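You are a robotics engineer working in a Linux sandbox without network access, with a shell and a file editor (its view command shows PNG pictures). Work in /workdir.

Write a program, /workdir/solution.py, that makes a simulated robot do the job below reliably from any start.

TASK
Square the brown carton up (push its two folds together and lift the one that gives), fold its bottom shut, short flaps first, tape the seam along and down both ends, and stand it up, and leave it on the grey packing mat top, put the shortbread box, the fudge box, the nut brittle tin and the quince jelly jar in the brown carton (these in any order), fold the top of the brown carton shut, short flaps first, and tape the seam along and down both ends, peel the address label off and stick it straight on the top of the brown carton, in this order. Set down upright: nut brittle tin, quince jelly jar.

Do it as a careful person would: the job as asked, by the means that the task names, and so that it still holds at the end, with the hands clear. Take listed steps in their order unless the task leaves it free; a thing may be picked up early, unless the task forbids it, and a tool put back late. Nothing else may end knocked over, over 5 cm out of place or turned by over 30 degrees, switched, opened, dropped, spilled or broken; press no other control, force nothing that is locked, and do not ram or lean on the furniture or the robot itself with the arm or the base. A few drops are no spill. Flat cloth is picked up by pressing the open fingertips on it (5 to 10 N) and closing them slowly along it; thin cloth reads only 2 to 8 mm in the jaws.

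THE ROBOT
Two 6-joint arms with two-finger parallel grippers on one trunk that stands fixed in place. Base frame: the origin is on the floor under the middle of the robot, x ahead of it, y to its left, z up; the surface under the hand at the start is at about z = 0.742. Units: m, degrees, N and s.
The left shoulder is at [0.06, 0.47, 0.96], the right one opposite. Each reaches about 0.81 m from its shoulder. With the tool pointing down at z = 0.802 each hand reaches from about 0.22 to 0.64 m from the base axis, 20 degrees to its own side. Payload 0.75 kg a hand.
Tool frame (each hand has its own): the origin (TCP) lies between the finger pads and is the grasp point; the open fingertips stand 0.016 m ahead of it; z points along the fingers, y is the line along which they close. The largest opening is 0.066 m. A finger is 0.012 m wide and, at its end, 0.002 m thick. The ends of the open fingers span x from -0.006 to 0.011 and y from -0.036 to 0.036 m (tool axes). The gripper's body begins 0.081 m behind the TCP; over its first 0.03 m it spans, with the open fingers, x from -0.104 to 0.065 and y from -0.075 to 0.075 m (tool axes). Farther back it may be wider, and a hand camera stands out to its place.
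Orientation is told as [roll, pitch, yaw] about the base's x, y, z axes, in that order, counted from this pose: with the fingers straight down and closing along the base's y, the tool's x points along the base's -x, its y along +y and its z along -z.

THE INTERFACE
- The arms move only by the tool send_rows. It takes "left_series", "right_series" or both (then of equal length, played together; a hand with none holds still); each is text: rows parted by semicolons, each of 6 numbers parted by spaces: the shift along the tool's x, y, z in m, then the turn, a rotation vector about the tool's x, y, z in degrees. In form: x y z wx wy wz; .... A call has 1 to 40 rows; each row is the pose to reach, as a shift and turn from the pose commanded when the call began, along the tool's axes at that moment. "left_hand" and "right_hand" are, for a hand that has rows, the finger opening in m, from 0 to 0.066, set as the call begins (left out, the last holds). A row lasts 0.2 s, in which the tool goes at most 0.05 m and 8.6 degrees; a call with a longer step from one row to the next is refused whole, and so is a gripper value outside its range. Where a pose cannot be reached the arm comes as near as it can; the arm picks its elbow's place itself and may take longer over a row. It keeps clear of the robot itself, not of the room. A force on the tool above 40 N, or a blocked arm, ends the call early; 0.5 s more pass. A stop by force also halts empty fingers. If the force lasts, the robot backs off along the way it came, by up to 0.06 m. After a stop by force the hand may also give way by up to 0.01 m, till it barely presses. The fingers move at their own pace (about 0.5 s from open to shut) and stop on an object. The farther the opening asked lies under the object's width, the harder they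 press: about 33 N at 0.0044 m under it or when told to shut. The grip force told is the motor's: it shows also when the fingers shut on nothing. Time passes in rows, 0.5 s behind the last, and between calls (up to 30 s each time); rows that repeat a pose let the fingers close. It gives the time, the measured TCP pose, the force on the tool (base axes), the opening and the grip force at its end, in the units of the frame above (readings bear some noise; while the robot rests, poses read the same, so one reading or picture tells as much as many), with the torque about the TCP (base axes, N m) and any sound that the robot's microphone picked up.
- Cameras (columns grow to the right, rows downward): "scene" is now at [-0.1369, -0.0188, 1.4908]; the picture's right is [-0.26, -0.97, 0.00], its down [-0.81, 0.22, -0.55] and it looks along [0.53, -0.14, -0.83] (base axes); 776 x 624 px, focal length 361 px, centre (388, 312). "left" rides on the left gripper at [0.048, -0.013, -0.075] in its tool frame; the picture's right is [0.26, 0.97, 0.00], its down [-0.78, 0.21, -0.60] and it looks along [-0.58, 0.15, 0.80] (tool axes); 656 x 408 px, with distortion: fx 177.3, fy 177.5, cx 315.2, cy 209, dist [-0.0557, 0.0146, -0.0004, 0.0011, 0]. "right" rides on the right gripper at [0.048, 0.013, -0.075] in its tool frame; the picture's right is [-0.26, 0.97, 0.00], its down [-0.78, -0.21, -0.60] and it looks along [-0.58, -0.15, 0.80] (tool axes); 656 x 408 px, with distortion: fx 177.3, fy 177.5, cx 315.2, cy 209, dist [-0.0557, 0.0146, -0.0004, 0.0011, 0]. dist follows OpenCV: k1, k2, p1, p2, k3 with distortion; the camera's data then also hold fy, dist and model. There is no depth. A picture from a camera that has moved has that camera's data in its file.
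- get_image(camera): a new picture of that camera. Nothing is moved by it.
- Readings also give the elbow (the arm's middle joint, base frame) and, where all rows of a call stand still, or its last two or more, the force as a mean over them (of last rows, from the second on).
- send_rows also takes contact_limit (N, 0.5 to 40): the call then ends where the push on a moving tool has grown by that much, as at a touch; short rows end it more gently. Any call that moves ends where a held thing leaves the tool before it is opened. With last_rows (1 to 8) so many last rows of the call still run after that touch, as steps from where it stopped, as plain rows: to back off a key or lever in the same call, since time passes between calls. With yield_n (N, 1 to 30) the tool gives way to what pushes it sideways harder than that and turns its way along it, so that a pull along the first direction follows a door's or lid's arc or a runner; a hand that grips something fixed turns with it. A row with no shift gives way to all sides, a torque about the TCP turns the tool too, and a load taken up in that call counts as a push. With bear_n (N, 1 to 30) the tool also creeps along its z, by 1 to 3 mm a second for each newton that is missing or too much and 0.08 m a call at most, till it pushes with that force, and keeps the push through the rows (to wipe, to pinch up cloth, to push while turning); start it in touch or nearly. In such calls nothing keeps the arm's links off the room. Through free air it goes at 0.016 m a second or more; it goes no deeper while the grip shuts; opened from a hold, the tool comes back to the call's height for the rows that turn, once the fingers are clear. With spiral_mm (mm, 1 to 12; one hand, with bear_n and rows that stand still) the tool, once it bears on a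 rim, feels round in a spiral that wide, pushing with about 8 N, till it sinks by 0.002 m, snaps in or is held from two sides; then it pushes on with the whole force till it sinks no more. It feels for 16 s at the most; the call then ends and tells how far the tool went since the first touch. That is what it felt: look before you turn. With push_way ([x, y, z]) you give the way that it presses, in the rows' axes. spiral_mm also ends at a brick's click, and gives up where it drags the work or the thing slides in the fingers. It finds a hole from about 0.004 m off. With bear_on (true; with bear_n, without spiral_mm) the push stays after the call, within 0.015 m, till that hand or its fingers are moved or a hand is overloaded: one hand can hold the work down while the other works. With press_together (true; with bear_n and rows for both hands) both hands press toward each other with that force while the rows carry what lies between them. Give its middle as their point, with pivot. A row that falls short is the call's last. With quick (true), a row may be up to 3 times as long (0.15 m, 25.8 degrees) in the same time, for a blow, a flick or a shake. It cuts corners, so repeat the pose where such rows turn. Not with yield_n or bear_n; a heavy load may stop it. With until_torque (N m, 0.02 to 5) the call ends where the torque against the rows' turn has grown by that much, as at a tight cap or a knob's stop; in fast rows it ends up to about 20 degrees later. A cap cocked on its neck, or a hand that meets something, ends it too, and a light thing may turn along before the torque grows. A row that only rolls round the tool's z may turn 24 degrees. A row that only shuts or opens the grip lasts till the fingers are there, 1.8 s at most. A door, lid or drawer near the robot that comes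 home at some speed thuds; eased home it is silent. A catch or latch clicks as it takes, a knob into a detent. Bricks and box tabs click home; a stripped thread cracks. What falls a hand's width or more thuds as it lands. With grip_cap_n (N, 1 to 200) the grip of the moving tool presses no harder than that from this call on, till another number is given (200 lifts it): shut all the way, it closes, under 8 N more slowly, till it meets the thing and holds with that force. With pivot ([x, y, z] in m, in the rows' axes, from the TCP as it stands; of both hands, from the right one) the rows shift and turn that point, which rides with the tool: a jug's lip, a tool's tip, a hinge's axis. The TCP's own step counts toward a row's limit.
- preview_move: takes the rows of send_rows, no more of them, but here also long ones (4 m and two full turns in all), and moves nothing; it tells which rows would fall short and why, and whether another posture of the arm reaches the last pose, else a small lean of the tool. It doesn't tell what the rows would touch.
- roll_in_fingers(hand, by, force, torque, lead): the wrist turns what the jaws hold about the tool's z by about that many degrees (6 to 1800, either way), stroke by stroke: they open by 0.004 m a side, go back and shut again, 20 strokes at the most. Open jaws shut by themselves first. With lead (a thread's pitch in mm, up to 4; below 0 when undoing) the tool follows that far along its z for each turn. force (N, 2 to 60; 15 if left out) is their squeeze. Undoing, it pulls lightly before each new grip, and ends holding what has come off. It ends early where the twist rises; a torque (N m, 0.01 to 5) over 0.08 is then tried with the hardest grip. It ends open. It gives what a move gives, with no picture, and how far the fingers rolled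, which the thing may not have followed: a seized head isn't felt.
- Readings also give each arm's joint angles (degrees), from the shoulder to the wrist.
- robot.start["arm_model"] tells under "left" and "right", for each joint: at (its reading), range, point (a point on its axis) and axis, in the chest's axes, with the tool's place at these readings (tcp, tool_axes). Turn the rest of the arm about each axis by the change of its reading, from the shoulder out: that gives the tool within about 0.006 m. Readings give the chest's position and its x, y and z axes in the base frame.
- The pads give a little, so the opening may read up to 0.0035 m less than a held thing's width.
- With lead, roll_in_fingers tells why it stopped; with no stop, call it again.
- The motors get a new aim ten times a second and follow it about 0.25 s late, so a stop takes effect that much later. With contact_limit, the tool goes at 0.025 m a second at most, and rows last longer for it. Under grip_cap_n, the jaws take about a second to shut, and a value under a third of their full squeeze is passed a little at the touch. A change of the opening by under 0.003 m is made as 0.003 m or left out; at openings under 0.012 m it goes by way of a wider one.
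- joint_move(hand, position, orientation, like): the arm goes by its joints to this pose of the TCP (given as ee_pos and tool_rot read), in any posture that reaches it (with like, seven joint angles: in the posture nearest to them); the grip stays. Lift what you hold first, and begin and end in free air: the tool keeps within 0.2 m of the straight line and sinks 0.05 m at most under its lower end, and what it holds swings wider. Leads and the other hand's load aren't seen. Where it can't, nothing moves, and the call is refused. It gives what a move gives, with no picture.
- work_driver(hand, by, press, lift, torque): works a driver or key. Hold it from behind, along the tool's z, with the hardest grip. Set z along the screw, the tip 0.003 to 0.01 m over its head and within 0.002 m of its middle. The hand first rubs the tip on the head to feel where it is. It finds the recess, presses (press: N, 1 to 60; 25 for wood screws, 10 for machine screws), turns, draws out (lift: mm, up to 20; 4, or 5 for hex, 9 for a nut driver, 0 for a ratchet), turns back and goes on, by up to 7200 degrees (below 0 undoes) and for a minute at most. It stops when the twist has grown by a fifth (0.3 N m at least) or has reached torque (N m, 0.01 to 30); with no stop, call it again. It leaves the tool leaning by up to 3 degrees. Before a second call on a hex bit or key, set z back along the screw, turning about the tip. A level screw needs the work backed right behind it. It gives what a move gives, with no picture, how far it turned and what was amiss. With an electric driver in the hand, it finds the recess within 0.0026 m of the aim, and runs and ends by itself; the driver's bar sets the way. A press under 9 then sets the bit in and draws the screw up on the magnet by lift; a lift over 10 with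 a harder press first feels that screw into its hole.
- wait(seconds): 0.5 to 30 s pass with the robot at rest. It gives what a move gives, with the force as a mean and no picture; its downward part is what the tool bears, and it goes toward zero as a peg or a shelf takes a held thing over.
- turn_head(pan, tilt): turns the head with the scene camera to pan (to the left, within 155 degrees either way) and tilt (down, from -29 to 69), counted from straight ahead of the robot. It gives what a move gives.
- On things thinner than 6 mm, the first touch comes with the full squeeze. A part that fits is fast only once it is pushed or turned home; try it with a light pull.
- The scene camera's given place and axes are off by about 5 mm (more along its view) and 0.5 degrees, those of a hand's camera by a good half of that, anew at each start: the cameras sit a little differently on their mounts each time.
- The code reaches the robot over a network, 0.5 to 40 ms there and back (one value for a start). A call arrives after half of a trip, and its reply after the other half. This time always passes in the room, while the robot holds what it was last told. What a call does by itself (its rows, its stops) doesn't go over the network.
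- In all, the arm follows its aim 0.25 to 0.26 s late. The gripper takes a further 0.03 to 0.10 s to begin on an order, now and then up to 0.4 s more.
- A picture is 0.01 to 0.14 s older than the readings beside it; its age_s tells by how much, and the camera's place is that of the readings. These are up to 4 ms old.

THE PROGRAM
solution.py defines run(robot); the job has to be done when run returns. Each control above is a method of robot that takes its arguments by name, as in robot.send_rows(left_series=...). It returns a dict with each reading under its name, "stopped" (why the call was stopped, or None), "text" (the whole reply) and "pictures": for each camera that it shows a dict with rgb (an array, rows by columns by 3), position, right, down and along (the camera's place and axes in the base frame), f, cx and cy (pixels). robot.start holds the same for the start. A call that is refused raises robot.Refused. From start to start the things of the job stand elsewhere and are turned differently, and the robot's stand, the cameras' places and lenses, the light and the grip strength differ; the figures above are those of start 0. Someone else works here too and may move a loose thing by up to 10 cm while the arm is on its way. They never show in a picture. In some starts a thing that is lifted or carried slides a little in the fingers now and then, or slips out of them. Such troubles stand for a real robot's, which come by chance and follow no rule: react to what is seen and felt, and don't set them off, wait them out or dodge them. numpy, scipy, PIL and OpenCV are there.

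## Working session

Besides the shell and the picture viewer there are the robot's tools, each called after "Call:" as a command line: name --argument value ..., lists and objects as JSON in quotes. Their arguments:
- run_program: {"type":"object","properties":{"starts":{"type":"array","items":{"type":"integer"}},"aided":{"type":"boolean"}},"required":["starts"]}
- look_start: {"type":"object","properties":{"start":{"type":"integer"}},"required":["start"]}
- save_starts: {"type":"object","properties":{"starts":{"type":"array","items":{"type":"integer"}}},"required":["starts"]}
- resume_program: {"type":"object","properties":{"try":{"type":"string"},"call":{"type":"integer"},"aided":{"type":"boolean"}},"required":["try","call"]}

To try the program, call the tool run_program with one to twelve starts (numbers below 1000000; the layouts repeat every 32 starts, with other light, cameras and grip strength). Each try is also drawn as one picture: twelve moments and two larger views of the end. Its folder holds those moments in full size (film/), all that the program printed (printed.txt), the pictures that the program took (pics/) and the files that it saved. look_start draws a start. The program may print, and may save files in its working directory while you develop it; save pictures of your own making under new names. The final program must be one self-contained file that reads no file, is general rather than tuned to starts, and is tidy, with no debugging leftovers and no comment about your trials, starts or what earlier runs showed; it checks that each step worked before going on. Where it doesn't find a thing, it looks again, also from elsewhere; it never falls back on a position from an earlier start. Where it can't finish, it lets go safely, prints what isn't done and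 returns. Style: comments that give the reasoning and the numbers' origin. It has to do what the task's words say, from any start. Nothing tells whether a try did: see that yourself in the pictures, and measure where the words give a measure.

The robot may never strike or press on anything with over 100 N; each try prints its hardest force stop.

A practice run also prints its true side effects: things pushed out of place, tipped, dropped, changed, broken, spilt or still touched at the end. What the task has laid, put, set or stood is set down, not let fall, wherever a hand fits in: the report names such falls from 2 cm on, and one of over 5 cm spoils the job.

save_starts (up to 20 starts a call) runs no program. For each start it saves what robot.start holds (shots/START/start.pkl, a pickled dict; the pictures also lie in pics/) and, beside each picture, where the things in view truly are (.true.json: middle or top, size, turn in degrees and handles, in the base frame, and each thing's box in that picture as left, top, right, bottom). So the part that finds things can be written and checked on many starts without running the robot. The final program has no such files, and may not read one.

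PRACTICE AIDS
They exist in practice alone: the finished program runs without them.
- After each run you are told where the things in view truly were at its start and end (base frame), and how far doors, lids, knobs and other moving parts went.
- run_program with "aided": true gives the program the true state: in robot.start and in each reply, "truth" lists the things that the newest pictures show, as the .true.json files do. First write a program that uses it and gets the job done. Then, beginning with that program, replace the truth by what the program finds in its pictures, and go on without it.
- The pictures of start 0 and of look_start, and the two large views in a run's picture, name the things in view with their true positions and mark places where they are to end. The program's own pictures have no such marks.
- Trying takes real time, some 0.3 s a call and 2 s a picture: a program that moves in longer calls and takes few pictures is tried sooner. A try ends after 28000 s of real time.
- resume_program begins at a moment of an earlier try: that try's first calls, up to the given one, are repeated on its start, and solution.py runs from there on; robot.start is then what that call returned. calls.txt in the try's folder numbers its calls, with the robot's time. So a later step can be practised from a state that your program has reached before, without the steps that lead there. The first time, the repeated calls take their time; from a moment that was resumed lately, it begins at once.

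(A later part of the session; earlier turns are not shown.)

```bash
cd /workdir && cat dev/carton.py && sed -n 1,420p dev/steps.py
```

```text
# ---------------------------------------------------------------- the carton

LONG, SHORT, FLAP, BOARD, SLOT = 0.22, 0.15, 0.075, 0.004, 0.002
HINGE = (0.051, 0.047)  # long and short flaps hinge this far from the walls' middle


CUBE = np.array(list(product((-1, 1), repeat=3)))


def vertices(middles, axes, halves):
    """The eight corners of each of some blocks."""
    return middles[:, None] + (CUBE * halves[:, None]) @ axes.transpose(0, 2, 1)


class Carton:
    """Where the carton is and how it is folded.

    Its x runs along a long wall and its z toward the end that is being worked on. Walls 0 to 3
    go round z, the long ones first and third; `skew` is the angle inside corner 0. Flap angles
    (0 straight, 90 shut) are listed for the +z end, then for the other end. `strips` counts the
    strips of tape on the +z end.
    """

    def __init__(self, centre, R, skew=90.0, flaps=np.zeros(8), strips=0):
        self.centre, self.R, self.skew, self.flaps, self.strips = vec(*centre), R, skew, vec(*flaps), strips

    def but(self, **changes):
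        return Carton(**{**vars(self), **changes})

    @property
    def yaw(self):
        return heading(self.R[:, 0])

    @property
    def upright(self):
        return self.R[2, 2] > 0.9

    def corner(self, i):
        along, across = ((-1, -1), (1, -1), (1, 1), (-1, 1))[i % 4]
        return self.centre + self.R @ (along * LONG * EX + across * SHORT * flat(self.skew)) / 2

    def wall(self, i):
        """Middle of the wall's inner face, its direction and its outward normal."""
        a, b = self.corner(i), self.corner(i + 1)
        return (a + b) / 2, unit(b - a), np.cross(unit(b - a), self.R[:, 2])

    def flap(self, i, angle=None):
        """Middle of the hinge, the way from there to the free edge, and the outer face's normal."""
        middle, _, out = self.wall(i)
        end = self.R[:, 2] * (1 if i < 4 else -1)
        angle = self.flaps[i] if angle is None else angle
        return (middle + end * HINGE[i % 2] + out * BOARD / 2,
                end * cos(angle) - out * sin(angle), out * cos(angle) + end * sin(angle))

    def boards(self):
        """Middles, axes and half sizes of the four walls and the eight flaps."""
        along = np.array([EX, flat(self.skew), -EX, -flat(self.skew)] * 3)
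        out = along[:, [1, 0, 2]] * (1, -1, 0)
        end = np.repeat([EZ, EZ, -EZ], 4, axis=0)
        angle = np.radians(np.r_[np.zeros(4), self.flaps])[:, None]
        way, normal = end * np.cos(angle) - out * np.sin(angle), out * np.cos(angle) + end * np.sin(angle)
        length, hinge = np.tile((LONG, SHORT), 6), np.tile(HINGE, 6)
        middles = (out * BOARD - np.roll(along * length[:, None], -1, axis=0)) / 2
        middles[4:] += (end * hinge[:, None] + way * FLAP / 2)[4:]
        halves = np.column_stack([length / 2, hinge, np.full(12, BOARD / 2)])
        halves[4:, 0] -= SLOT
        halves[4:, 1] = FLAP / 2
        return self.centre + middles @ self.R.T, self.R @ np.stack([along, way, normal], axis=2), halves

    def lowest(self):
        return vertices(*self.boards())[..., 2].min()

    def grounded(self):
        return self.but(centre=self.centre + (MAT - self.lowest()) * EZ)

    def folded(self, angle, *which):
        return self.but(flaps=[angle if i in which else now for i, now in enumerate(self.flaps)])

    def moved(self, x, y, yaw):
        """The carton elsewhere; a half turn makes no odds to it, so it turns the short way."""
        return self.but(centre=(x, y, self.centre[2]), R=rz(wrap(yaw - self.yaw, 180)) @ self.R)

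    def from_other_end(self):
        """The same carton, with its z toward the other end."""
        return Carton(self.centre, self.R @ rx(180), 180 - self.skew, self.flaps[[6, 5, 4, 7, 2, 1, 0, 3]])

    def is_near(self, other, distance, angle):
        return np.linalg.norm(self.centre - other.centre) < distance and np.linalg.norm(turn_between(self.R, other.R)) < angle

    def lid(self):
        """The middle of the shut end's outside, and the way along its seam toward the robot."""
        return self.centre + (HINGE[0] + BOARD / 2) * EZ, self.R[:, 0] * -np.sign(self.R[0, 0])

    def side_of(self, flaps, hand):
        """Which of these flaps faces this hand's side."""
        return max(flaps, key=lambda i: self.wall(i)[2] @ (EY if hand == "left" else -EY))

    def __call__(self, points):
        """The carton as an obstacle."""
        return np.min([outside(*(np.abs((points - middle) @ axes) - half).T)
                       for middle, axes, half in zip(*self.boards())], axis=0)


def lying(x, y, yaw, skew):
    """The carton on a long wall, x along `yaw` and its z to the right of that."""
    return Carton((x, y, MAT + BOARD + SHORT * sin(skew) / 2), rz(yaw) @ rx(90), skew)


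def on_end(x, y, yaw, skew=90.0, legs=FLAP):
    """The carton with its z up, standing on its lower flaps' edges or (legs=0) on a shut end."""
    return Carton((x, y, MAT + max(legs, BOARD / 2) + HINGE[0]), rz(yaw), skew, [0] * 4 + [0 if legs else 90] * 4)


# ---------------------------------------------------------------- looking

def see_carton(b, *others):
    """Find the carton, as it is believed to stand or as one of `others`. If need be search wider, then with the head turned.

    Of a true fit about a quarter of the edges show, of a false one an eighth.
    """
    guesses, fits = [b.carton] + [other for other in others if other is not b.carton], []
    wide = {"reach": 0.17, "turns": range(-90, 91, 7), "skews": range(-60, 61, 15)}
    for pan, search in ((None, {}), (None, wide), (-20, wide)):
        view = look(b, pan=pan)
        fits.append(find_carton(view, b.mat, guesses, **search))
        note('carton', b, view, guesses, *fits[-1])
        if fits[-1][1] > 0.19:
            break
    carton, shown = max(fits, key=lambda fit: fit[1])
    if shown < 0.13:
        raise Stuck("the carton is not to be made out")
    b.carton = carton
    return carton


def see_things(b, *names):
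    """Find these things on the table, if need be with the head turned. What stays hidden is taken to be where it was last seen."""
    missing = list(names)
    for pan in (None, 15, -25):
        view = look(b, pan=pan)
        view.hide(vertices(*b.carton.boards()), 0)
        for name in list(missing):
            taken = [thing for thing in b.things.values() if thing.name not in missing]
            thing, score = find_thing(view, b.mat, blank(name), taken, b.things.get(name))
            note('thing', b, view, thing, score)
            if score > 0.5:
                b.things[name] = thing
                missing.remove(name)
        if not missing:
            return


def whereabouts(b, name):
    if name not in b.things:
        see_things(b, name)
    if name not in b.things:
        raise Stuck("the %s is not to be seen" % name)
    return b.things[name]


def recheck(b, hand, thing, share=1.0):
    """The thing as the hand close to it sees it: someone may have moved it meanwhile.

    From here 0.3 and more of a thing's edges show (0.18 of the gun's), and chance gives less. One that
    keeps falling short although the head sees it there may lie on its side, and is given the benefit of the doubt.
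    """
    view = look(b, hand)
    found, shown = refine_thing(Edges(view), thing, 0.009)
    note('recheck', b, view, found, shown)
    if shown < share * (0.12 if b.mishaps > 1 else 0.15 if isinstance(thing, Gun) else 0.27):
        del b.things[thing.name]
        raise Stuck("the %s is not where it was" % thing.name)
    b.things[thing.name] = found
    return found


# ---------------------------------------------------------------- common moves

def raised(pose, by):
    return pose[0] + by * EZ, pose[1]


def backed(pose, by):
    return pose[0] - by * pose[1][:, 2], pose[1]


def park(b, *hands):
    for hand in hands:
        if np.linalg.norm(b.goal(hand)[0] - PARK[hand][0]) > 0.05:
            b.jump(hand, *PARK[hand], like=solve_joints(hand, *PARK[hand]))


def back_off(b, hand):
    """Back the way the fingers point, then up and toward the hand's own side."""
    pose = b.pose(hand)
    b.take_over([hand])
    for by, step in ((0.01 * EZ, 0.015), (0.1 * EZ + 0.04 * unit(SHOULDER[hand] - pose[0]), 0.035)):
        p, R = backed(pose, 0.04)
        try:
            b.move(hand, (p + by + unit(SHOULDER[hand] - p) * max(0, 1.5 * overreach(hand, p + by, R)), R), step=step)
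        except Stuck as trouble:
            print("While backing off: %s." % trouble)


def withdraw(b):
    """After a step that went wrong: set down what is held, let go, back off and park. The label stays in the hand."""
    b.take_over(HANDS)
    if isinstance(b.holding, Gun) and b.opening("right") > 0.015:
        lay_gun(b)
    carried, b.holding = b.holding, None
    for hand in HANDS[::-1]:
        if np.linalg.norm(b.goal(hand)[0] - PARK[hand][0]) > 0.05:
            if carried and grips(b, hand, carried):
                b.shift(hand, (TABLE + 0.025 - b.goal(hand)[0][2]) * EZ, step=0.01, contact_limit=12)
            if hand == "right" or not b.pinch:
                b.grip(hand, min(0.066, b.opening(hand) + 0.012))
            back_off(b, hand)
    park(b, *HANDS)


def grips(b, hand, thing):
    return abs(b.opening(hand) - thing.size[1] + 0.002) < 0.006 or FAKE


def still_there(b):
    """The arms hide much of the carton, so it is only looked for where it was."""
    view = look(b)
    seen, shown = find_carton(view, b.mat, [b.carton])
    note('carton', b, view, [b.carton], seen, shown)
    return shown > 0.12 and seen.is_near(b.carton, 0.012, 6)


def take_positions(b, plans, expected):
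    """Bring the hands to their routes' starts and see that the carton is still there. Gives the routes side by side.

    If this keeps failing although the look with the arms parked finds it there, that look is trusted.
    """
    for hand, plan in plans.items():
        b.begin(hand, plan)
    if b.mishaps < 3 and not still_there(b):
        raise Stuck("the carton is not where it was")
    b.expected = expected
    return [dict(zip(plans, poses)) for poses in zip(*[plan.route for plan in plans.values()])]


def finish(b):
    """Park, and see whether the carton is as expected or still as before."""
    before, b.carton = b.carton, b.expected
    park(b, *HANDS)
    b.expected = see_carton(b, before)


def turning(start, end, gap=0.0):
    """Poses of the carton from one rest to another, just clear of the mat in between."""
    poses = [end.but(centre=p, R=R) for p, R in between((start.centre, start.R), (end.centre, end.R), 9)]
    return [pose.but(centre=pose.centre + (MAT + gap - pose.lowest()) * EZ) for pose in poses]


# ---------------------------------------------------------------- choosing the carton's place for a step

def supposing(b, carton):
    trial = copy(b)
    trial.carton = carton
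    return trial


def gap_to(thing, cartons):
    points = np.vstack([thing.rim() + share * thing.size[2] * EZ for share in (0.1, 0.55, 1)])
    return min(carton(points).min() for carton in cartons)


def places(b, carton, x, y, yaws):
    """Places on the mat for the carton, the nearest to (x, y) and the first yaw first."""
    grid = [at for at in product(x + np.arange(-0.04, 0.07, 0.02), y + np.arange(-0.15, 0.07, 0.03), yaws)
            if at[0] > b.mat[0] - 0.065 and abs(at[1] - b.mat[1]) < 0.15]
    return [carton.moved(*at) for at in sorted(grid, key=lambda at: np.linalg.norm((at - vec(x, y, yaws[0])) * (1.3, 1, 0.003)))]


def best_place(b, options, *planners):
    """The first of these places that leaves the steps room to spare, else the roomiest. Goods in the way are moved."""
    def room_at(place, things):
        # The carton may stay as close to a thing as it is now.
        for gap, poses in ((0.015, [place]), (0.004, turning(b.carton, place)[1::2])):
            if any(gap_to(thing, poses) < min(gap, gap_to(thing, [b.carton]) - 0.002) for thing in things.values()):
                return -math.inf
        trial = supposing(b, place)
        trial.things = things
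        try:
            return min(plan.room for planner in planners for plan in planner(trial).values())
        except NoWay:
            return -math.inf

    def roomiest(things):
        best = (-math.inf, None)
        for place in options:
            best = max(best, (room_at(place, things), place), key=lambda option: option[0])
            if best[0] > 3:
                break
        note('place', b, planners, options, best)
        return best

    room, place = roomiest(b.things)
    if room < 0:
        fixtures = {name: thing for name, thing in b.things.items() if name not in GOODS}
        most, wanted = roomiest(fixtures)

        def harmless(thing):
            return room_at(wanted, {**fixtures, thing.name: thing}) > min(most, 3) - 1

        for name in GOODS if most > room + 2 else ():
            if name in b.things and not harmless(b.things[name]):
                move_aside(b, b.things[name], harmless)
                room, place = roomiest(b.things)
    if place is None:
        raise NoWay("there is no place from which to go on with the carton")
    return place


# ---------------------------------------------------------------- putting the carton up

def plan_drag(b, target):
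    """The carton turns only while it slides, 6 degrees in about 30 mm, so it is shuffled to and fro on its way."""
    carton, angle = b.carton, wrap(target.yaw - b.carton.yaw)
    way = between((carton.centre, carton.R), (target.centre, target.R), 1 + round(abs(angle) / 6))
    way[:-1] = [(p + 0.015 * (-1) ** leg * EX, R) for leg, (p, R) in enumerate(way[:-1])]

    def drag_the_carton(tilt, near, turned):
        spot = carton.centre + carton.R @ vec(0.01, 0.004, near)
        start = put(spot, aim(heading(spot - SHOULDER["right"]) + turned - angle / 2, tilt), fingertip())
        poses = [start] + [placed(frame, relative((carton.centre, carton.R), start)) for frame in way]
        return [raised(start, 0.12), raised(start, 0.012), start, *[pushing(pose, -9 * EZ) for pose in poses], raised(poses[-1], 0.01), raised(poses[-1], 0.1)]
    return {"right": b.choose("right", drag_the_carton, product((15, 28, 40), (0, 0.04), (0, 20, -20)))}


def drag_flat(b, target):
    """Slide the flat carton under the open right hand's fingertips: they hold better on it than it does on the mat."""
    route = take_positions(b, plan_drag(b, target), target)
    b.move_both(route[1:2], {"right": 0.066})
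    b.settle("right")
    b.move_both(route[2:-2], step=0.008, swing=2.5); show(b, 'dragged')
    b.move_both(route[-2:])
    finish(b)


def feel_mat(b, hand, point, R, tip):
    """The height at which this fingertip reads when it is on the mat beside `point`."""
    b.move(hand, put((*point[:2], MAT + 0.015), R, tip))
    b.move(hand, put((*point[:2], MAT), R, tip), step=0.005)
    if not b.press(hand, -EZ, 0.03):
        raise Stuck("the %s hand does not find the mat" % hand)
    return b.where(hand, tip)[2]


def ledge_of(carton):
    """A long flap is 4 mm longer than the short one that lies on it, which leaves a ledge."""
    return carton.corner(0) + carton.R @ vec(0.11, 0, HINGE[0] + FLAP)


def under_fold(carton, angle, turned, lowest, floor=MAT, out=0.0):
    """The right hand's lower finger under the right fold, with the short wall there raised by `angle`.

    Card hardly slides on a steep finger, so the fold keeps its place near the tip until the wall lies against the finger.
    """
    along, near = carton.R[:, 0], carton.R[:, 2]
    swing, tilt = turned + min(angle, 60) / 3, np.interp(angle, (0, 40), (lowest, 75))
    slope = max(angle, math.degrees(math.atan2(cos(tilt), sin(tilt) * sin(swing))))
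    overlap = np.interp(angle, (0, 35, 65), (0.013, 0.016, 0.025))
    point = carton.corner(1) + 0.03 * near + along * (SHORT * cos(angle) - overlap * cos(slope) + BOARD * sin(angle) + out)
    point[2] = floor + max(0.0015, SHORT * sin(angle) - overlap * sin(slope) + BOARD * max(0, -cos(angle)))
    R = edgewise(heading(-near) + swing, tilt, 1)
    return put(point, R, lower_tip(R, 0.06))


def opened(carton, skew=90.0):
    """The lying carton with its walls raised."""
    return carton.but(skew=skew, centre=carton.corner(0) + carton.R @ (LONG * EX + SHORT * flat(skew)) / 2)


def plan_lifting(b, carton):
    def lift_the_fold(lowest, turned):
        start = under_fold(carton, 0, turned, lowest, out=0.03)
        return [raised(start, 0.12), start] + [under_fold(carton, angle, turned, lowest) for angle in range(5, 136, 10)]
    return b.choose("right", lift_the_fold, product((58, 52, 45), (62, 55, 48)), enough=7)


def widest(b, carton):
    """How far the walls can go over before they meet a thing, or their stop at 135 degrees."""
    return next((angle for angle in range(135, 114, -3)
                 if all(gap_to(thing, [opened(carton, angle)]) > 0.005 for thing in b.things.values())), 114)


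def plan_opening(b):
    carton, near = b.carton, b.carton.R[:, 2]

    def rising_flaps(points):
        return outside((points - ledge_of(carton)) @ near - 0.002, points[:, 2] - MAT - SHORT - 0.01)

    def pin_the_ledge(turned, tilt):
        R = edgewise(heading(-near) + turned, tilt, -1)
        return [put(ledge_of(carton) + near * out + z * EZ, R, lower_tip(R, 0)) for out, z in ((0.05, 0.16), (0.045, 0.04), (0.02, -0.002), (0, -0.002))]

    # Finding the ledge pushes the carton a centimetre away and turns it by 4 degrees.
    pushed = carton.moved(*(carton.centre - 0.012 * near + 0.004 * carton.R[:, 0])[:2], carton.yaw - 4)
    lifting = plan_lifting(b, pushed)
    return {"right": lifting._replace(room=min(lifting.room, (widest(b, pushed) - 124) / 2)),
            "left": b.choose("left", pin_the_ledge, product((0, -10, -20), (48, 45, 52)), [rising_flaps], enough=7)}


def pin_lower_layer(b, plan):
    """The left fingertips come to press on the lower long flap."""
    R = take_positions(b, {"left": plan}, opened(b.carton))[0]["left"][1]
    carton, tip = b.carton, lower_tip(R, 0)
    b.grip("left", 0.0)
    mat = feel_mat(b, "left", ledge_of(carton) + 0.02 * carton.R[:, 2], R, tip)
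    # The fingertip glides in between the two layers' heights, so that the upper layer stops it over the ledge.
    height = 0.0075
    for _ in range(4):
        ledge, near = ledge_of(carton), carton.R[:, 2]
        b.move("left", put((*(ledge + 0.03 * near)[:2], mat + height), R, tip), step=0.01)
        b.glide("left", -0.042 * near)
        b.move("left", pushing(put((*(ledge - 0.015 * near)[:2], mat), R, tip), -14 * EZ, tip), step=0.005)
        level = b.where("left", tip)[2] - mat
        log('mat', mat, 'ledge', level); show(b, 'pin')
        if FAKE or 0.001 < level < 0.006:
            return
        height += 0.002 if level < 0.001 else -0.002
        b.move("left", put((*(ledge - 0.012 * near)[:2], mat + 0.025), R, tip))
        b.shift("left", 0.04 * near)
        carton = see_carton(b)
    raise Stuck("the left fingertip does not come to rest on the ledge")


def open_flat(b):
    """Hold the lower layer down, lift the right fold and push it over toward the left one.

    The creases spring back by 45 degrees, and the less the longer they are held, so the walls go well past square.
    """
    pin = plan_opening(b)["left"]
    pin_lower_layer(b, pin)
    carton = see_carton(b)
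    plan = plan_lifting(b, carton)
    p, R = plan.route[1]
    b.begin("right", plan)
    b.grip("right", 0.06)
    floor = feel_mat(b, "right", p + R @ lower_tip(R, 0.06), R, lower_tip(R, 0.06))

    def lift(angles, step, out=0.0):
        b.move("right", *[under_fold(carton, angle, *plan.option[::-1], floor, out) for angle in angles], step=step)

    lift([0], 0.005, 0.03)
    lift([0], 0.005); show(b, 'under %.4f' % floor)
    lift([5, 10], 0.005); show(b, 'th10')
    lift([20], 0.006); show(b, 'th20')
    lift([30, 40], 0.006); show(b, 'th40')
    b.expected = b.carton = opened(carton, max(40, carton.skew))
    if see_carton(b, carton).is_near(b.expected, 0.025, 10):
        carton = b.carton
        for _ in range(3):
            lift(range(50, 111, 10), 0.012); show(b, 'th110')
            for angle in range(114, widest(b, carton) + 1, 3):
                lift([angle], 0.012)
                if np.linalg.norm(b.force("right")) > 24:  # short of the stop it takes 6 to 8 N, and friction shows as up to 15
                    break
            show(b, 'th%d of %d' % (angle, widest(b, carton)))
            b.wait(10 if angle > 130 else 25); show(b, 'held')
            lift(range(110, 59, -10), 0.02); show(b, 'back')
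            b.expected = b.carton = opened(carton, 85)
            if see_carton(b).skew > 80:
                break
    else:
        lift(range(30, -1, -10), 0.02); show(b, 'back')
        b.expected = opened(carton, 10)
    b.move("left", (None, None), raised(backed(b.goal("left"), 0.02), 0.005), *pin.route[1::-1])
    b.move("right", backed(b.goal("right"), 0.05), raised(backed(b.goal("right"), 0.05), 0.12))
    finish(b)


def flap_grip(carton, i, swing, side, offset, bend=0.0):
    """Jaws on flap i, bent outward by `bend`; the fingers cross its edge `swing` off square."""
    hinge, way, normal = carton.flap(i, carton.flaps[i] - bend)
    edge = carton.wall(i)[1]
    return hinge + way * (FLAP - 0.02) + edge * offset, tool(edge * sin(swing) - way * cos(swing), normal, edge * side)


def plan_carry(b, target, flaps, hands=("right", "left")):
    """One hand pinches one of these flaps and brings the carton to `target`.

    It slides only on a shut end: open flaps would fold under it.
    """
    carton = b.carton
    lift = 0 if carton.upright and carton.flaps[4] > 45 else 0.008
    way = turning(carton, target, lift)

    def carry_the_carton(i, swing, side, bend):
        # A flap springs back from 20 degrees outward, which spares the wrist; the carton's weight bends it by 5.
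        offset = 0.3 * (carton.centre - carton.wall(i)[0]) @ carton.wall(i)[1] * 2
        start, end = (flap_grip(pose, i, swing, side, offset, angle) for pose, angle in ((carton, bend), (target, 0 if lift else bend)))
        astride, free = (flap_grip(pose, i, swing, side, offset)[0] for pose in (carton, target))
        return ([raised(backed((astride, start[1]), 0.06), 0.04), backed((astride, start[1]), 0.05), (astride, start[1]), start]
                + [flap_grip(pose, i, swing, side, offset, max(5, bend - 5 * k) if lift else bend) for k, pose in enumerate(way)]
                + [end, (free, end[1]), backed((free, end[1]), 0.07)])

    options = [(i, swing, side, bend) for swing, bend, side, i in product((0, 15, -15, 25, -25), (0, 20), (1, -1), flaps)
               if carton(outline(*flap_grip(carton, i, swing, side, 0, bend))).min() > 0.008]
    for hand in hands:
        try:
            return {hand: b.choose(hand, carry_the_carton, options, least=-3 if lift else 4)}
        except NoWay:
            if hand == hands[-1]:
                raise


def carry(b, target, plans):
    (hand,) = plans
    route = take_positions(b, plans, target)
    b.move_both(route[1:3], {hand: 0.05}); show(b, 'astride')
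    b.move_both(route[3:4] * 3, {hand: 0.0}, step=0.01); show(b, 'grip')
    if b.opening(hand) < 0.001 and not FAKE:
        raise Stuck("the %s hand missed the flap" % hand)
    b.move_both(route[4:-3], step=0.02, swing=4); show(b, 'over')
    b.move_both(route[-3:-2], step=0.005); show(b, 'down')
    b.move_both(route[-2:-1] * 3, {hand: 0.04}, step=0.01)
    b.move_both(route[-1:])
    finish(b)


def slide(b, target, flaps=range(4)):
    """Bring the standing carton to a place by a pinched flap, in stages where the wrist cannot do it in one."""
    for done in range(5):
        if target is b.carton or done and b.carton.is_near(target, 0.012, 5):
            return
```

```bash
cd /workdir && sed -n 420,979p dev/steps.py
```

```text
            return
        for stage in turning(b.carton, b.carton.moved(*target.centre[:2], target.yaw))[::-3]:
            try:
                plans = plan_carry(b, stage, flaps)
                break
            except NoWay:
                continue
        else:
            return
        carry(b, stage, plans)


# ---------------------------------------------------------------- folding an end shut

def on_flap(carton, i, angle, R, out=0.0):
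    """The fingertips on flap i at this angle, pushing unless they stay `out`; they slide toward the hinge so as not to go deep."""
    hinge, way, normal = carton.flap(i, angle)
    lever, bend = np.interp(angle, (0, 90, 135), (0.058, 0.055, 0.045)), angle - carton.flaps[i]
    # What a hinge resists with (N m), as felt: stiff at first, most of all a long one that was never bent, then yielding.
    bends, torques = ((0, 25, 100), (0, 0.13, 0.27)) if i % 2 else ((0, 16 if abs(carton.flaps[i]) < 20 else 60), (0, 0.42))
    torque = 0 if out else np.interp(bend, bends, torques)
    return pushing(put(hinge + way * lever + normal * (0.005 + out), R, fingertip()), -normal * torque / lever)


def plan_short_folds(b):
    """Both at once, so that the carton stays put, and as far in as the goods allow: they spring back by 45 per cent.

    With both ends open the carton shears unless the fingertips hold on the flaps, for which they must lie within 12 degrees of level.
    """
    carton, plans = b.carton, {}
    tilts = (72, 55, 55, 42) if b.packed else (82, 82, 82, 52)
    for hand in HANDS:
        i = carton.side_of((1, 3), hand)
        first = carton.flaps[i]

        def fold_a_short_flap(last, turned, roll):
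            def at(angle, out=0.0):
                R = aim(heading(-carton.wall(i)[2]) + turned, np.interp(angle, (-55, 0, 42, 80, 120), (*tilts, last)), roll)
                return on_flap(carton, i, angle, R, out)
            away = backed(at(first, 0.012), 0.04)
            return ([raised(away, 0.06), away, at(first, 0.012)] + [at(angle) for angle in np.linspace(first, 134, 11)]
                    + [at(75, 0.005), raised(backed(at(75), 0.05), 0.03)])
        others = [other_hand(*[pose[:2] for pose in plans["left"].route[-4:]])] if plans else []
        plans[hand] = b.choose(hand, fold_a_short_flap, product((30, 40), (0, 12, -12) if b.packed else (0,), (180, 0)), [carton.folded(135, 1, 3), *others], enough=8)
    return plans


def fold_short_flaps(b):
    route = take_positions(b, plan_short_folds(b), b.carton.folded(75, 1, 3))
    b.move_both(route[1:3], {hand: 0.04 for hand in HANDS}); show(b, 'beside')
    b.move_both(route[3:9], step=0.008); show(b, 'half')
    b.move_both(route[9:-2], step=0.008); show(b, 'over')
    b.wait(3)
    b.move_both(route[-2:], step=0.02)
    finish(b)


def plan_crease(b, i):
    """The right hand's jaws come down astride a short wall; the inner finger takes the half-folded flap along."""
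    carton = b.carton
    hinge, along, out = carton.flap(i)[0], *carton.wall(i)[1:]

    def crease_a_flap(lean, side):
        R = tool(along * side * sin(lean) - EZ * cos(lean), out, along * side)
        point = hinge - 0.008 * out + along * side * (0.015 + 0.001 * lean)
        return [put(point + height * EZ, R, fingertip()) for height in (0.1, 0.05, -0.03)]
    return {"right": b.choose("right", crease_a_flap, product((10, 20, 28), (1, -1)), [carton.folded(150, 1, 3)], enough=8)}


def crease(b, i):
    """Short flaps that stand above level jam the long ones. Squeezed flat against its wall, a flap springs back only to 104 degrees."""
    route = take_positions(b, plan_crease(b, i), b.carton.folded(104, i))
    b.move_both(route[1:2], {"right": 0.06})
    b.settle("right")
    b.move_both(route[2:], step=0.008); show(b, 'in')
    for width in (0.036, 0.018, 0.0):
        b.grip("right", width)
    b.wait(2); show(b, 'creased')
    both_boards = 0.005 < b.opening("right") < 0.013 or FAKE
    b.grip("right", 0.02)
    b.grip("right", 0.05)
    b.move_both(route[:1], step=0.02)
    finish(b)
    if not both_boards:
        raise Stuck("the jaws missed the short flap")


def plan_long_fold(b, hand, also=()):
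    carton = b.carton
    i = carton.side_of((0, 2), hand)
    first = carton.flaps[i]

    def fold_a_long_flap(turned, tilt, roll):
        def at(angle, out=0.0):
            R = aim(heading(-carton.wall(i)[2]) + turned, np.interp(angle, (-55, 0), (tilt + 17, tilt)), roll)
            return on_flap(carton, i, angle, R, out)
        away = backed(at(first, 0.012), 0.04)
        return ([raised(away, 0.06), away, at(first, 0.012)] + [at(angle) for angle in np.linspace(first, 90, 9)]
                + [at(60, 0.005), raised(backed(at(60), 0.05), 0.03)])
    return b.choose(hand, fold_a_long_flap, product((0, 20, -20, 40, -40), (55, 45), (180, 0)), [carton.folded(90, 0, 1, 2, 3), *also], enough=15)


def plan_hold(b, also=()):
    """The left hand presses both long flaps down near the robot's end, a finger either side of the seam.

    Later it makes way for the tape gun and presses on the lid's left edge instead.
    """
    top, seam = b.carton.lid()

    def hold_both_flaps(turned, tilt, roll):
        astride, beside = aim(heading(seam) + 180 - turned, tilt, roll), aim(heading(seam) + 120, 55, roll)
        stops = ((astride, 0.06, 0, 0.09, 0), (astride, 0.06, 0, 0.05, 0), (astride, 0.06, 0, 0.02, 6), (astride, 0.06, 0, 0, 17),
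                 (astride, 0.06, 0, 0.03, 0), (astride, 0.06, 0.09, 0.06, 0),
                 (beside, 0, 0.09, 0.05, 0), (beside, 0, 0.055, 0.02, 0), (beside, 0, 0.055, 0, 0), (beside, 0, 0.055, 0, 18))
        return [pushing(put(top + s * seam + left * np.cross(seam, EZ) + z * EZ, R, fingertip()), -force * EZ) for R, s, left, z, force in stops]
    return b.choose("left", hold_both_flaps, product((35, 45, 55), (50, 42, 35), (180, 0)), [b.carton.folded(90, 0, 1, 2, 3), *also], enough=8)


def hold_shut(b, plan):
    """Gives the rest of the hand's route."""
    b.begin("left", plan)
    b.move("left", plan.route[1], jaws=0.066)
    b.settle("left")
    b.move("left", *plan.route[2:4], step=0.008); show(b, 'holding')
    return plan.route[4:]


def plan_long_folds(b):
    left = plan_long_fold(b, "left")
    return {"left": left, "right": plan_long_fold(b, "right", [other_hand(left.route[11][:2])])}


def fold_long_flaps(b):
    """Both at once and face to face, so that the empty carton stays put. They spring back to about 50 degrees.

    A flap that fell behind would only push the carton away, so the left arm, which is soft this way, is made to keep pace.
    """
    route = take_positions(b, plan_long_folds(b), b.carton.folded(50, 0, 2))
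    b.move_both(route[1:3], {hand: 0.0 for hand in HANDS})
    b.settle(*HANDS)
    for poses in route[3:9]:
        b.move_both([poses], step=0.008)
        b.settle("left", within=0.008)
    show(b, 'half')
    b.move_both(route[9:-2], step=0.008); show(b, 'shut')
    b.wait(5)
    b.move_both(route[-2:], step=0.02)
    finish(b)


def plan_closing(b):
    """The goods leave no room to crease the top's short flaps, so the open right hand is wedged in
    between them, holding both down with its fingers' flanks until the left long flap has caught them.
    """
    carton, plans = b.carton, plan_long_folds(b)
    inward = -carton.wall(carton.side_of((0, 2), "right"))[2]

    def hold_both_short_flaps(tilt, roll):
        low = put(carton.centre - 0.03 * inward + (HINGE[1] - 0.024) * EZ, aim(heading(inward), tilt, roll), fingertip())
        return [raised(low, 0.14), raised(low, 0.06), low]

    plans["hold"] = plan_hold(b, [other_hand(plans["right"].route[-3][:2])])
    if carton.flaps[[0, 2]].max() < 25:
        left_hand = other_hand(*[pose[:2] for pose in plans["left"].route[6:10]])
        plans["wedge"] = b.choose("right", hold_both_short_flaps, product((18, 14, 22), (0, 180)), [carton, left_hand])
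    return plans


def close_top(b):
    """One long flap after the other. Ends with the left hand holding them shut, and gives the rest of its route."""
    plans = plan_closing(b)
    left, right, wedge = plans["left"].route, plans["right"].route, plans.get("wedge")
    take_positions(b, {"left": plans["left"], "right": wedge or plans["right"]}, b.carton.folded(45, 0, 2).folded(85, 1, 3))
    b.move("left", *left[1:3], jaws=0.0)
    if wedge:
        b.move("right", wedge.route[1], jaws=0.066)
        b.settle("right")
        b.move("right", wedge.route[2], step=0.006); show(b, 'wedge')
    b.move("left", *left[3:10], step=0.008); show(b, 'left')
    if b.lag("left") @ np.cross(b.carton.lid()[1], EZ) > 0.025:
        b.move("left", *left[9:1:-1], step=0.015)
        raise Stuck("a long flap jams")
    if wedge:
        b.move("right", wedge.route[0], jaws=0.04)
    b.move("left", *left[10:12], step=0.008); show(b, 'left')
    b.begin("right", plans["right"])
    b.move("right", *right[1:3], jaws=0.0)
    b.move("right", *right[3:12], step=0.008); show(b, 'right')
    b.wait(3)
    b.move("left", *left[-2:], step=0.02)
    b.carton = b.carton.folded(90, 0, 1, 2, 3)
    rest = hold_shut(b, plans["hold"])
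    b.move("right", *right[-2:], step=0.02)
    park(b, "right")
    return rest


# ---------------------------------------------------------------- taping

GUN_HOLD = (GUN_GRIP, aim(0, -17, 180))  # the tool in the gun's frame


def handle_grip(gun, roll):
    return placed(gun.frame(), (GUN_GRIP, aim(0, 0, roll)))


def grip_handle(b, roll):
    above = raised(handle_grip(whereabouts(b, "tape gun"), roll), 0.11)
    b.jump("right", *above, like=solve_joints("right", *above))
    b.move("right", raised(above, -0.03), jaws=0.066)
    gun = recheck(b, "right", b.things["tape gun"])
    b.move("right", raised(handle_grip(gun, roll), 0.04), jaws=0.045)
    b.settle("right")
    recheck(b, "right", gun, 0.5)
    b.move("right", handle_grip(gun, roll), step=0.015)
    b.settle("right")
    b.grip("right", 0.0); show(b, 'grip')
    if not 0.017 < b.opening("right") < 0.028 and not FAKE:
        raise Stuck("the right hand missed the tape gun's handle")
    return gun


def let_go_of_gun(b, gun):
    b.holding = None
    b.grip("right", 0.045)
    b.shift("right", 0.1 * EZ)
    b.things["tape gun"] = gun


def shift_gun(b, to):
    """Slide and turn the gun on the table."""
    gun = grip_handle(b, 0)
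    b.move("right", *[handle_grip(gun.at(*at), 0) for at in np.linspace((*gun.foot[:2], gun.yaw), (*to.foot[:2], gun.yaw + wrap(to.yaw - gun.yaw)), 5)], step=0.01)
    let_go_of_gun(b, to)


def ready_gun(b):
    """The roll has to lie on the camera's side of the hand; the wrist reaches that only with the gun near and turned to the left."""
    gun = whereabouts(b, "tape gun")
    handy = heading(handle_grip(gun, 0)[0] - SHOULDER["right"]) + 24
    if wrap(handy - gun.yaw) > 3 or gun.foot[0] > 0.55:
        shift_gun(b, gun.at(min(gun.foot[0], 0.54), gun.foot[1], max(handy, wrap(gun.yaw))))
        park(b, "right")


def gun_swing(gun):
    """The hand's way up from the table: the heavy roll stays behind and comes to hang under the fingers."""
    p, R = handle_grip(gun, 180)
    return [(p + 0.2 * sin(a) * EZ + 0.1 * (1 - cos(a)) * flat(gun.yaw), R) for a in range(0, 91, 15)]


# With the fingers pointing up, the gun swings back until its roll rests on a finger, which is a hold that repeats.
GUN_POSTURES = np.array([(-25, 10, 70, 0, 90, 80), (-25, 10, 85, 0, 40, 0), (-25, 10, 90, 0, -15, 0), (-25, 10, 90, 0, -85, 0), (-10, 10, 90, 0, -35, 0)], float)


def take_gun(b):
    gun = b.holding = grip_handle(b, 180)
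    del b.things["tape gun"]
    b.move("right", *gun_swing(gun), step=0.02)
    b.shift("right", 0.08 * EZ)
    for q in GUN_POSTURES[:-1]:
        b.by_joints("right", q)
    for squeeze in (24, 18, 13):  # a strong grip has to be eased to let it swing
        seen = see_hold(b, GUN_HOLD); log('swung', seen and ints([1000 * seen[0][0], math.degrees(math.asin(-seen[1][0, 2]))]), b.now.get('right_finger_force'))
        if seen and seen[1][0, 2] < -sin(14):
            break
        b.grip("right", 0.0, grip_cap_n=squeeze)
        b.wait(1)
        b.grip("right", 0.0, grip_cap_n=200)
    b.by_joints("right", GUN_POSTURES[-1])


def lay_gun(b):
    """Back to where it lay, unless it is as good as down already."""
    gun = b.holding
    if b.pose("right")[0][2] > gun.top[2]:
        for q in GUN_POSTURES[2::-1]:
            b.by_joints("right", q)
        route = gun_swing(gun)[-2::-1]
        b.jump("right", *raised(route[0], 0.06), like=solve_joints("right", *route[-1]))
        b.move("right", *route, step=0.015); show(b, 'gun down')
    let_go_of_gun(b, gun)
    park(b, "right")


def tape_stations(last_rake, rock):
    """The roller's way up the far wall, along the seam toward the robot and down the near wall, by parts.

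    Each station is (along the seam, above the lid, rake, push along the seam, push upward, rock). The tape
    takes from about 6 N on, and the rakes keep the roll, the blade and the hand off the carton. Before
    that force is reached the handle rocks in the jaws. So on the near wall the gun pushes nearly end on;
    on the far wall, where it cannot, the hand keeps rocking it further, by `rock` degrees in all.
    The long flaps end 6 mm short of the far edge: the roller comes down beyond that step, and hops once to be sure.
    """
    edge, r = LONG / 2 + BOARD, ROLLER_RADIUS
    wall = edge + r
    return {
        "approach": [(-wall - 0.04, 0.05, 105, 0, 0), (-wall - 0.012, -0.046, 112, 0, 0)],
        "far wall": [(-wall, -0.046, 112, 4, 1), (-wall, -0.046, 114, 7, 2, 0.45 * rock - 4), (-wall, -0.002, 114, 7, 2, rock - 4), (-wall, -0.004, 112, 4, 0)],
        "corner": [(-wall - 0.004, 0.004, 112, 0, 0), (-edge - 0.006, r + 0.008, 105, 0, 0), (-0.1, r + 0.007, 62, 0, 0)],
        "landing": [(-0.1, r, 62, 0.5, -6), (-0.1, r, 62, 1, -10)],
        "hop": [(-0.099, r + 0.006, 62, 0, 0), (-0.087, r + 0.006, 62, 0, 0), (-0.087, r, 62, 1, -10)],
        "first half": [(s, r, 62, 1, -10) for s in (-0.058, -0.03)],
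        "second half": [(s, r, np.interp(s, (-0.03, 0.1), (62, 40)), 1, -10) for s in (0, 0.03, 0.06, 0.085, edge - 0.006)],
        "near wall": [(edge, r + 0.004, 30, 0, 0), (wall + 0.008, r + 0.004, last_rake, 0, 0), (wall + 0.006, -0.004, last_rake, 0, 0), (wall, -0.004, last_rake, -4, 0)]
        + [(wall, z, last_rake + more, -9, -1) for z, more in ((-0.004, 0), (-0.014, 0), (-0.026, 3), (-0.038, 7))],
        "away": [(wall + 0.012, -0.036, last_rake + 12, 0, 0), (edge + 0.05, 0, 45, 0, 0), (edge + 0.06, 0.07, 45, 0, 0)]}


def gun_at(carton, hold, s, z, rake, along, up, rock=0.0):
    """The hand's pose for a station; `rake` is how far the handle is raised from the way of travel."""
    top, seam = carton.lid()
    force = along * seam + up * EZ
    x, y = -seam * cos(rake) - EZ * sin(rake), EZ * cos(rake) - seam * sin(rake)
    p, R = put(top + s * seam + z * EZ, np.column_stack([x, y, np.cross(x, y)]), ROLLER)
    across = R @ unit(np.cross(ROLLER - GUN_GRIP, EZ))
    give = np.interp(force @ across, (-7, -4, 4, 7), (-0.014, -0.004, 0.004, 0.014))  # the first 4 degrees of rocking
    gun = placed((p + give * across + 0.0003 * force, R), put(GUN_GRIP, rz(-np.sign(give) * rock), GUN_GRIP))
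    return pushing(placed(gun, hold), force, roller_in(hold))


def roller_in(hold):
    return relative(hold, (ROLLER, np.eye(3)))[0]


def see_hold(b, prior):
    """How the gun sits in the hand, if that can be seen: a gun matches by about 0.35, chance by 0.18 at most."""
    if not 0.017 < b.opening("right") < 0.03:
        raise Stuck("the tape gun is not in the hand as it should be")
    view = look(b, "right")
    view.pose, view.free[:] = relative(b.pose("right"), view.pose), 1
    hold, match = find_hold(view, prior)
    note('hold', b, view, hold, match)
    return hold if match > 0.22 else None


def unrocked(hold):
    """The hold as it will be with nothing pushing on the gun."""
    return hold[0], hold[1] @ rz(heading(hold[1][0]))


def plan_taping(b):
    """Holding the gun out, the shoulder stalls at a load of 1.59; the gun weighs 0.58 of the gripper."""
    def tape_the_seam(last_rake):
        return [gun_at(b.carton, GUN_HOLD, *station) for part in tape_stations(last_rake, 20).values() for station in part]

    def load(pose):
        q = solve_joints("right", *pose)
        return shoulder_load("right", q) + 0.58 * (placed(pose, relative(GUN_HOLD, (np.zeros(3), DOWN)))[0] - SHOULDER["right"]) @ flat(q[0])

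    plan = b.choose("right", tape_the_seam, product((12, 16, 20, 25)), [b.carton], enough=0, least=-10)
    return {"right": plan._replace(room=min(plan.room + 7 - plan.option[0] / 5, 150 * (1.52 - max(load(pose[:2]) for pose in plan.route[:8]))))}


def tape_seam(b, helping):
    """One strip over the shut end. The left hand holds it, and goes on along `helping` once half the strip is stuck."""
    carton, plan = b.carton, plan_taping(b)["right"]
    top, seam = carton.lid()
    across = np.cross(EZ, seam)
    hold, last, aside, ahead = GUN_HOLD, None, 0.0, 0.0

    def roll(*stations, in_the_air=False):
        """Gives the roller's place. The gun shifts in the fingers with every push, so the hand's camera keeps track of it."""
        nonlocal hold, last, aside
        last, aimed_at = stations[-1], carton.but(centre=carton.centre + aside * across + ahead * seam)
        b.move("right", *[gun_at(aimed_at, hold, *station) for station in stations], step=0.005 if any(last[3:]) else 0.012, swing=4)
        if in_the_air:
            b.settle("right", within=0.002)  # the arm sags by a centimetre and more under the gun
        seen = see_hold(b, hold) or hold
        hold, roller = unrocked(seen), b.where("right", roller_in(seen)) - top; note('station', b, carton, hold, last[:5])
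        aside = np.clip(aside - 0.5 * roller @ across, -0.01, 0.01)  # the soft arm drifts off the seam
        if np.linalg.norm(b.lag("right")) > 0.04 and not FAKE:
            raise Stuck("the tape gun has caught on the carton")
        return roller

    def roll_slowly(part, **options):
        for station in parts[part]:
            roll(station, **options)

    def tear_off():
        b.shift("right", 0.12 * across)

    take_gun(b)
    # The weaker the grip, the further it has to be rocked for the same force; more still after a strip that did not take.
    parts = tape_stations(*plan.option, np.interp(b.now["right_finger_force"], (25, 33, 41), (20, 11, 8)) + 3 * carton.strips)
    try:
        hold = unrocked(see_hold(b, hold) or hold)
        b.jump("right", *gun_at(carton, hold, *parts["approach"][0])[:2], like=plan.posture)
        roll_slowly("approach", in_the_air=True)
        ahead = np.clip(roll(*parts["far wall"]) @ seam - parts["far wall"][-1][0] - 0.002, 0, 0.012)  # the push may move the carton
        roll(*parts["corner"], in_the_air=True)
        roll(*parts["landing"])
        roll(*parts["hop"])
        roll_slowly("first half")
        b.move("left", helping[0], step=0.01)
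        b.move("left", helping[1])
        roll_slowly("second half")
        # The light carton would slide from the push on its near wall.
        b.move("left", *helping[2:4], jaws=0.0)
        b.move("left", *helping[4:], step=0.005); show(b, 'pressed')
        roll_slowly("near wall")
    except Stuck as trouble:
        log('TAPE', trouble)
        if last and b.opening("right") > 0.015:
            b.move("right", gun_at(carton, GUN_HOLD, 1.2 * last[0], 0.09, np.clip(last[2], 45, 105), 0, 0), step=0.02)
            tear_off()
        raise
    b.move("right", *[gun_at(carton, hold, s + ahead, *rest) for s, *rest in parts["away"]])
    tear_off(); show(b, 'torn')
    b.move("left", helping[3], helping[2])
    lay_gun(b)
    park(b, "left")


def tape_spots(carton):
    """Points (with their normals) that the strip has to cover: down the far and the near wall, then along the lid."""
    top, seam = carton.lid()
    return ([(top + way * (LONG / 2 + BOARD) - depth * EZ, way) for way in (-seam, seam) for depth in (0.012, 0.029)]
            + [(top + s * seam, EZ) for s in np.linspace(-0.095, 0.095, 11)])


def peer_at(b, point, normal):
    """A hand's view of a spot on the seam, between or beyond its open fingers; None if neither gets there."""
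    seam, sprung = b.carton.lid()[1], b.carton.folded(45, 0, 2)
    width = point + np.outer((-0.04, 0, 0.04), np.cross(seam, EZ))

    def look_at_the_tape(side, rise, far, turned, tilt, roll):
        camera = point + far * (flat(heading(normal if normal[2] < 0.5 else -seam) + side) * cos(rise) + EZ * sin(rise))
        return [put(camera, aim(heading(point - SHOULDER[hand]) + turned, tilt, roll), CAMERA_AT[hand])]

    def sees(option):
        p, R = look_at_the_tape(*option)[0]
        rays = (width - p) @ R - CAMERA_AT[hand]
        at_fingers = CAMERA_AT[hand] + rays * 0.065 / np.maximum(-rays[:, :1], 0.001)
        return unit(rays[1]) @ CAMERA_ALONG[hand] > cos(35) and ((np.abs(at_fingers[:, 1]) < 0.028) | (at_fingers[:, 2] > 0.05)).all()

    for hand in HANDS[::-1]:
        options = filter(sees, product((0, 25, -25, 50, -50), (45, 55), (0.19, 0.23), (0, 45, -45, 90, -90), (10, 30, 50), range(-165, 180, 15)))
        try:
            plan = choose(hand, look_at_the_tape, options, [sprung, *b.around()], 8, 3, [sprung, *b.around()])
        except NoWay:
            continue
        b.begin(hand, plan)
        b.grip(hand, 0.066)
        view = look(b, hand)
        park(b, hand)
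        return view
    return None


def bare_spots(b):
    """Where the strip is missing. The head does not see the far wall, so a hand looks at what is left in doubt."""
    view = look(b)
    b.carton = find_carton(view, b.mat, [b.carton])[0]
    bare = without_tape(view, b.carton, tape_spots(b.carton)); note('tape', b, view, 'scene', b.carton, bare)
    for _ in range(2):
        if bare and (view := peer_at(b, *bare[0])):
            bare = without_tape(view, b.carton, bare); note('tape', b, view, 'hand', b.carton, bare)
    return bare


# ---------------------------------------------------------------- turning the carton over

def plan_steering(b, target):
    """The squared carton slides to `target` caged at two opposite corners between the open fingers."""
    carton, plans = b.carton, {}
    way = [(pose.centre, pose.R) for pose in (carton, target)]
    first = max(range(4), key=lambda i: unit(carton.corner(i) - carton.centre) @ flat(105))
    for hand, i in (("left", first), ("right", first + 2)):
        inward, diagonal = carton.yaw + 45 + 90 * i, unit(carton.centre - carton.corner(i))

        def steer_the_carton(tilt, turned):
            R = aim(inward + turned, tilt)
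            beside, on = (relative(way[0], put(carton.corner(i) + depth * flat(inward) + 0.01 * EZ, R, fingertip())) for depth in (-0.015, 0.02))
            return ([raised(placed(way[0], beside), 0.14), placed(way[0], beside), placed(way[0], on)]
                    + [pushing(placed(frame, on), 4 * frame[1] @ carton.R.T @ diagonal) for frame in way]
                    + [placed(way[1], beside), raised(placed(way[1], beside), 0.14)])
        plans[hand] = b.choose(hand, steer_the_carton, product((50, 60, 40, 70), (0, 10, -10)), [carton, target])
    return plans


def steer(b, target):
    if b.carton.is_near(target, 0.008, 3):
        return
    route = take_positions(b, plan_steering(b, target), target)
    b.move_both(route[1:2], {hand: 0.05 for hand in HANDS})
    b.move_both(route[2:-2], step=0.007, swing=2); show(b, 'steered')
    b.move_both(route[-2:-1], step=0.01)
    b.move_both(route[-1:])
    finish(b)


def tumbled(carton):
    """The carton a quarter turn on, its shut end away from the robot."""
    across = carton.wall(carton.side_of((0, 2), "left"))[2]
    return carton.but(R=turn(90 * across) @ carton.R).grounded()


def plan_tumble(b):
    """Both hands' fingertips clamp the long walls and roll the carton over."""
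    carton, end, plans = b.carton, tumbled(b.carton), {}
    across = carton.wall(carton.side_of((0, 2), "left"))[2]
    near = np.cross(EZ, across)
    way = [(pose.centre, pose.R) for pose in (carton, *turning(carton, end, 0.012), end)]
    for hand, out in (("left", across), ("right", -across)):
        # Fingertips hold on a wall only while they lie about level, so they lean 12 degrees at most.
        def roll_the_carton(lean, phase, roll):
            side = EZ * cos(phase) + near * sin(phase)
            R = tool(-out * cos(lean) - side * sin(lean), np.cross(out, side), out) @ rz(roll)
            middle = carton.centre + 0.005 * EZ + 0.02 * near + out * (SHORT / 2 + BOARD)
            beside, on = (relative(way[0], put(middle + out * gap, R, fingertip())) for gap in (0.02, 0.001))
            return ([raised(placed(way[0], beside), 0.13), placed(way[0], beside), placed(way[0], on)]
                    + [pushing(placed(frame, on), -8 * frame[1] @ carton.R.T @ out) for frame in way]
                    + [placed(way[-1], beside), raised(placed(way[-1], beside), 0.13)])
        plans[hand] = b.choose(hand, roll_the_carton, product((12, 4), (45, 65, 25, 90), (0, 180)))
    return plans


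def tumble(b):
    route = take_positions(b, plan_tumble(b), tumbled(b.carton))
    b.move_both(route[1:2], {hand: 0.04 for hand in HANDS})
    b.settle(*HANDS)
    b.move_both(route[2:4], step=0.006); show(b, 'clamped')
    b.move_both(route[4:-3], step=0.012, swing=4); show(b, 'over')
    b.move_both(route[-3:-2], step=0.004); show(b, 'down')
    b.move_both(route[-2:-1], step=0.008)
    b.move_both(route[-1:])
    finish(b)


def plan_spreading(b, flaps):
    """Two facing flaps are bent outward at once, so that the light carton does not tip. From 98 degrees they return to 54."""
    carton, plans = b.carton, {}
    for hand in HANDS:
        i = carton.side_of(flaps, hand)
        first = carton.flaps[i]

        def spread_a_flap(tilt, turned, roll):
            R = aim(heading(carton.flap(i)[0] - SHOULDER[hand]) + turned, tilt, roll)

            def at(angle, gap=0.0):
                hinge, way, normal = carton.flap(i, angle)
                lever = np.interp(-angle, (0, 45, 90), (0.064, 0.05, 0.044))
                torque = 0 if gap else (0.007, 0.005)[i % 2] * (first - angle)  # N m a degree, as felt
                return pushing(put(hinge + way * lever - normal * (0.005 + gap), R, fingertip()), normal * torque / lever)
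            return ([raised(at(first, 0.02), 0.06), at(first, 0.02)] + [at(angle) for angle in np.linspace(first, -98, 7)]
                    + [at(angle, 0.005) for angle in (-70, -45)] + [raised(at(-45, 0.005), 0.1)])
        others = [other_hand(*[pose[:2] for pose in plans["left"].route[1:3]])] if plans else []
        plans[hand] = b.choose(hand, spread_a_flap, product((15, 25, 35), (0, 40, -40), (0, 180, 90, -90)), [carton.folded(-98, *flaps), *others])
    return plans


def spread(b, flaps):
    route = take_positions(b, plan_spreading(b, flaps), b.carton.folded(-54, *flaps))
    b.move_both(route[1:2], {hand: 0.0 for hand in HANDS})
    b.settle(*HANDS)
    b.move_both(route[2:-3], step=0.008); show(b, 'out')
    b.wait(1)
    b.move_both(route[-3:], step=0.015)
    finish(b)
```

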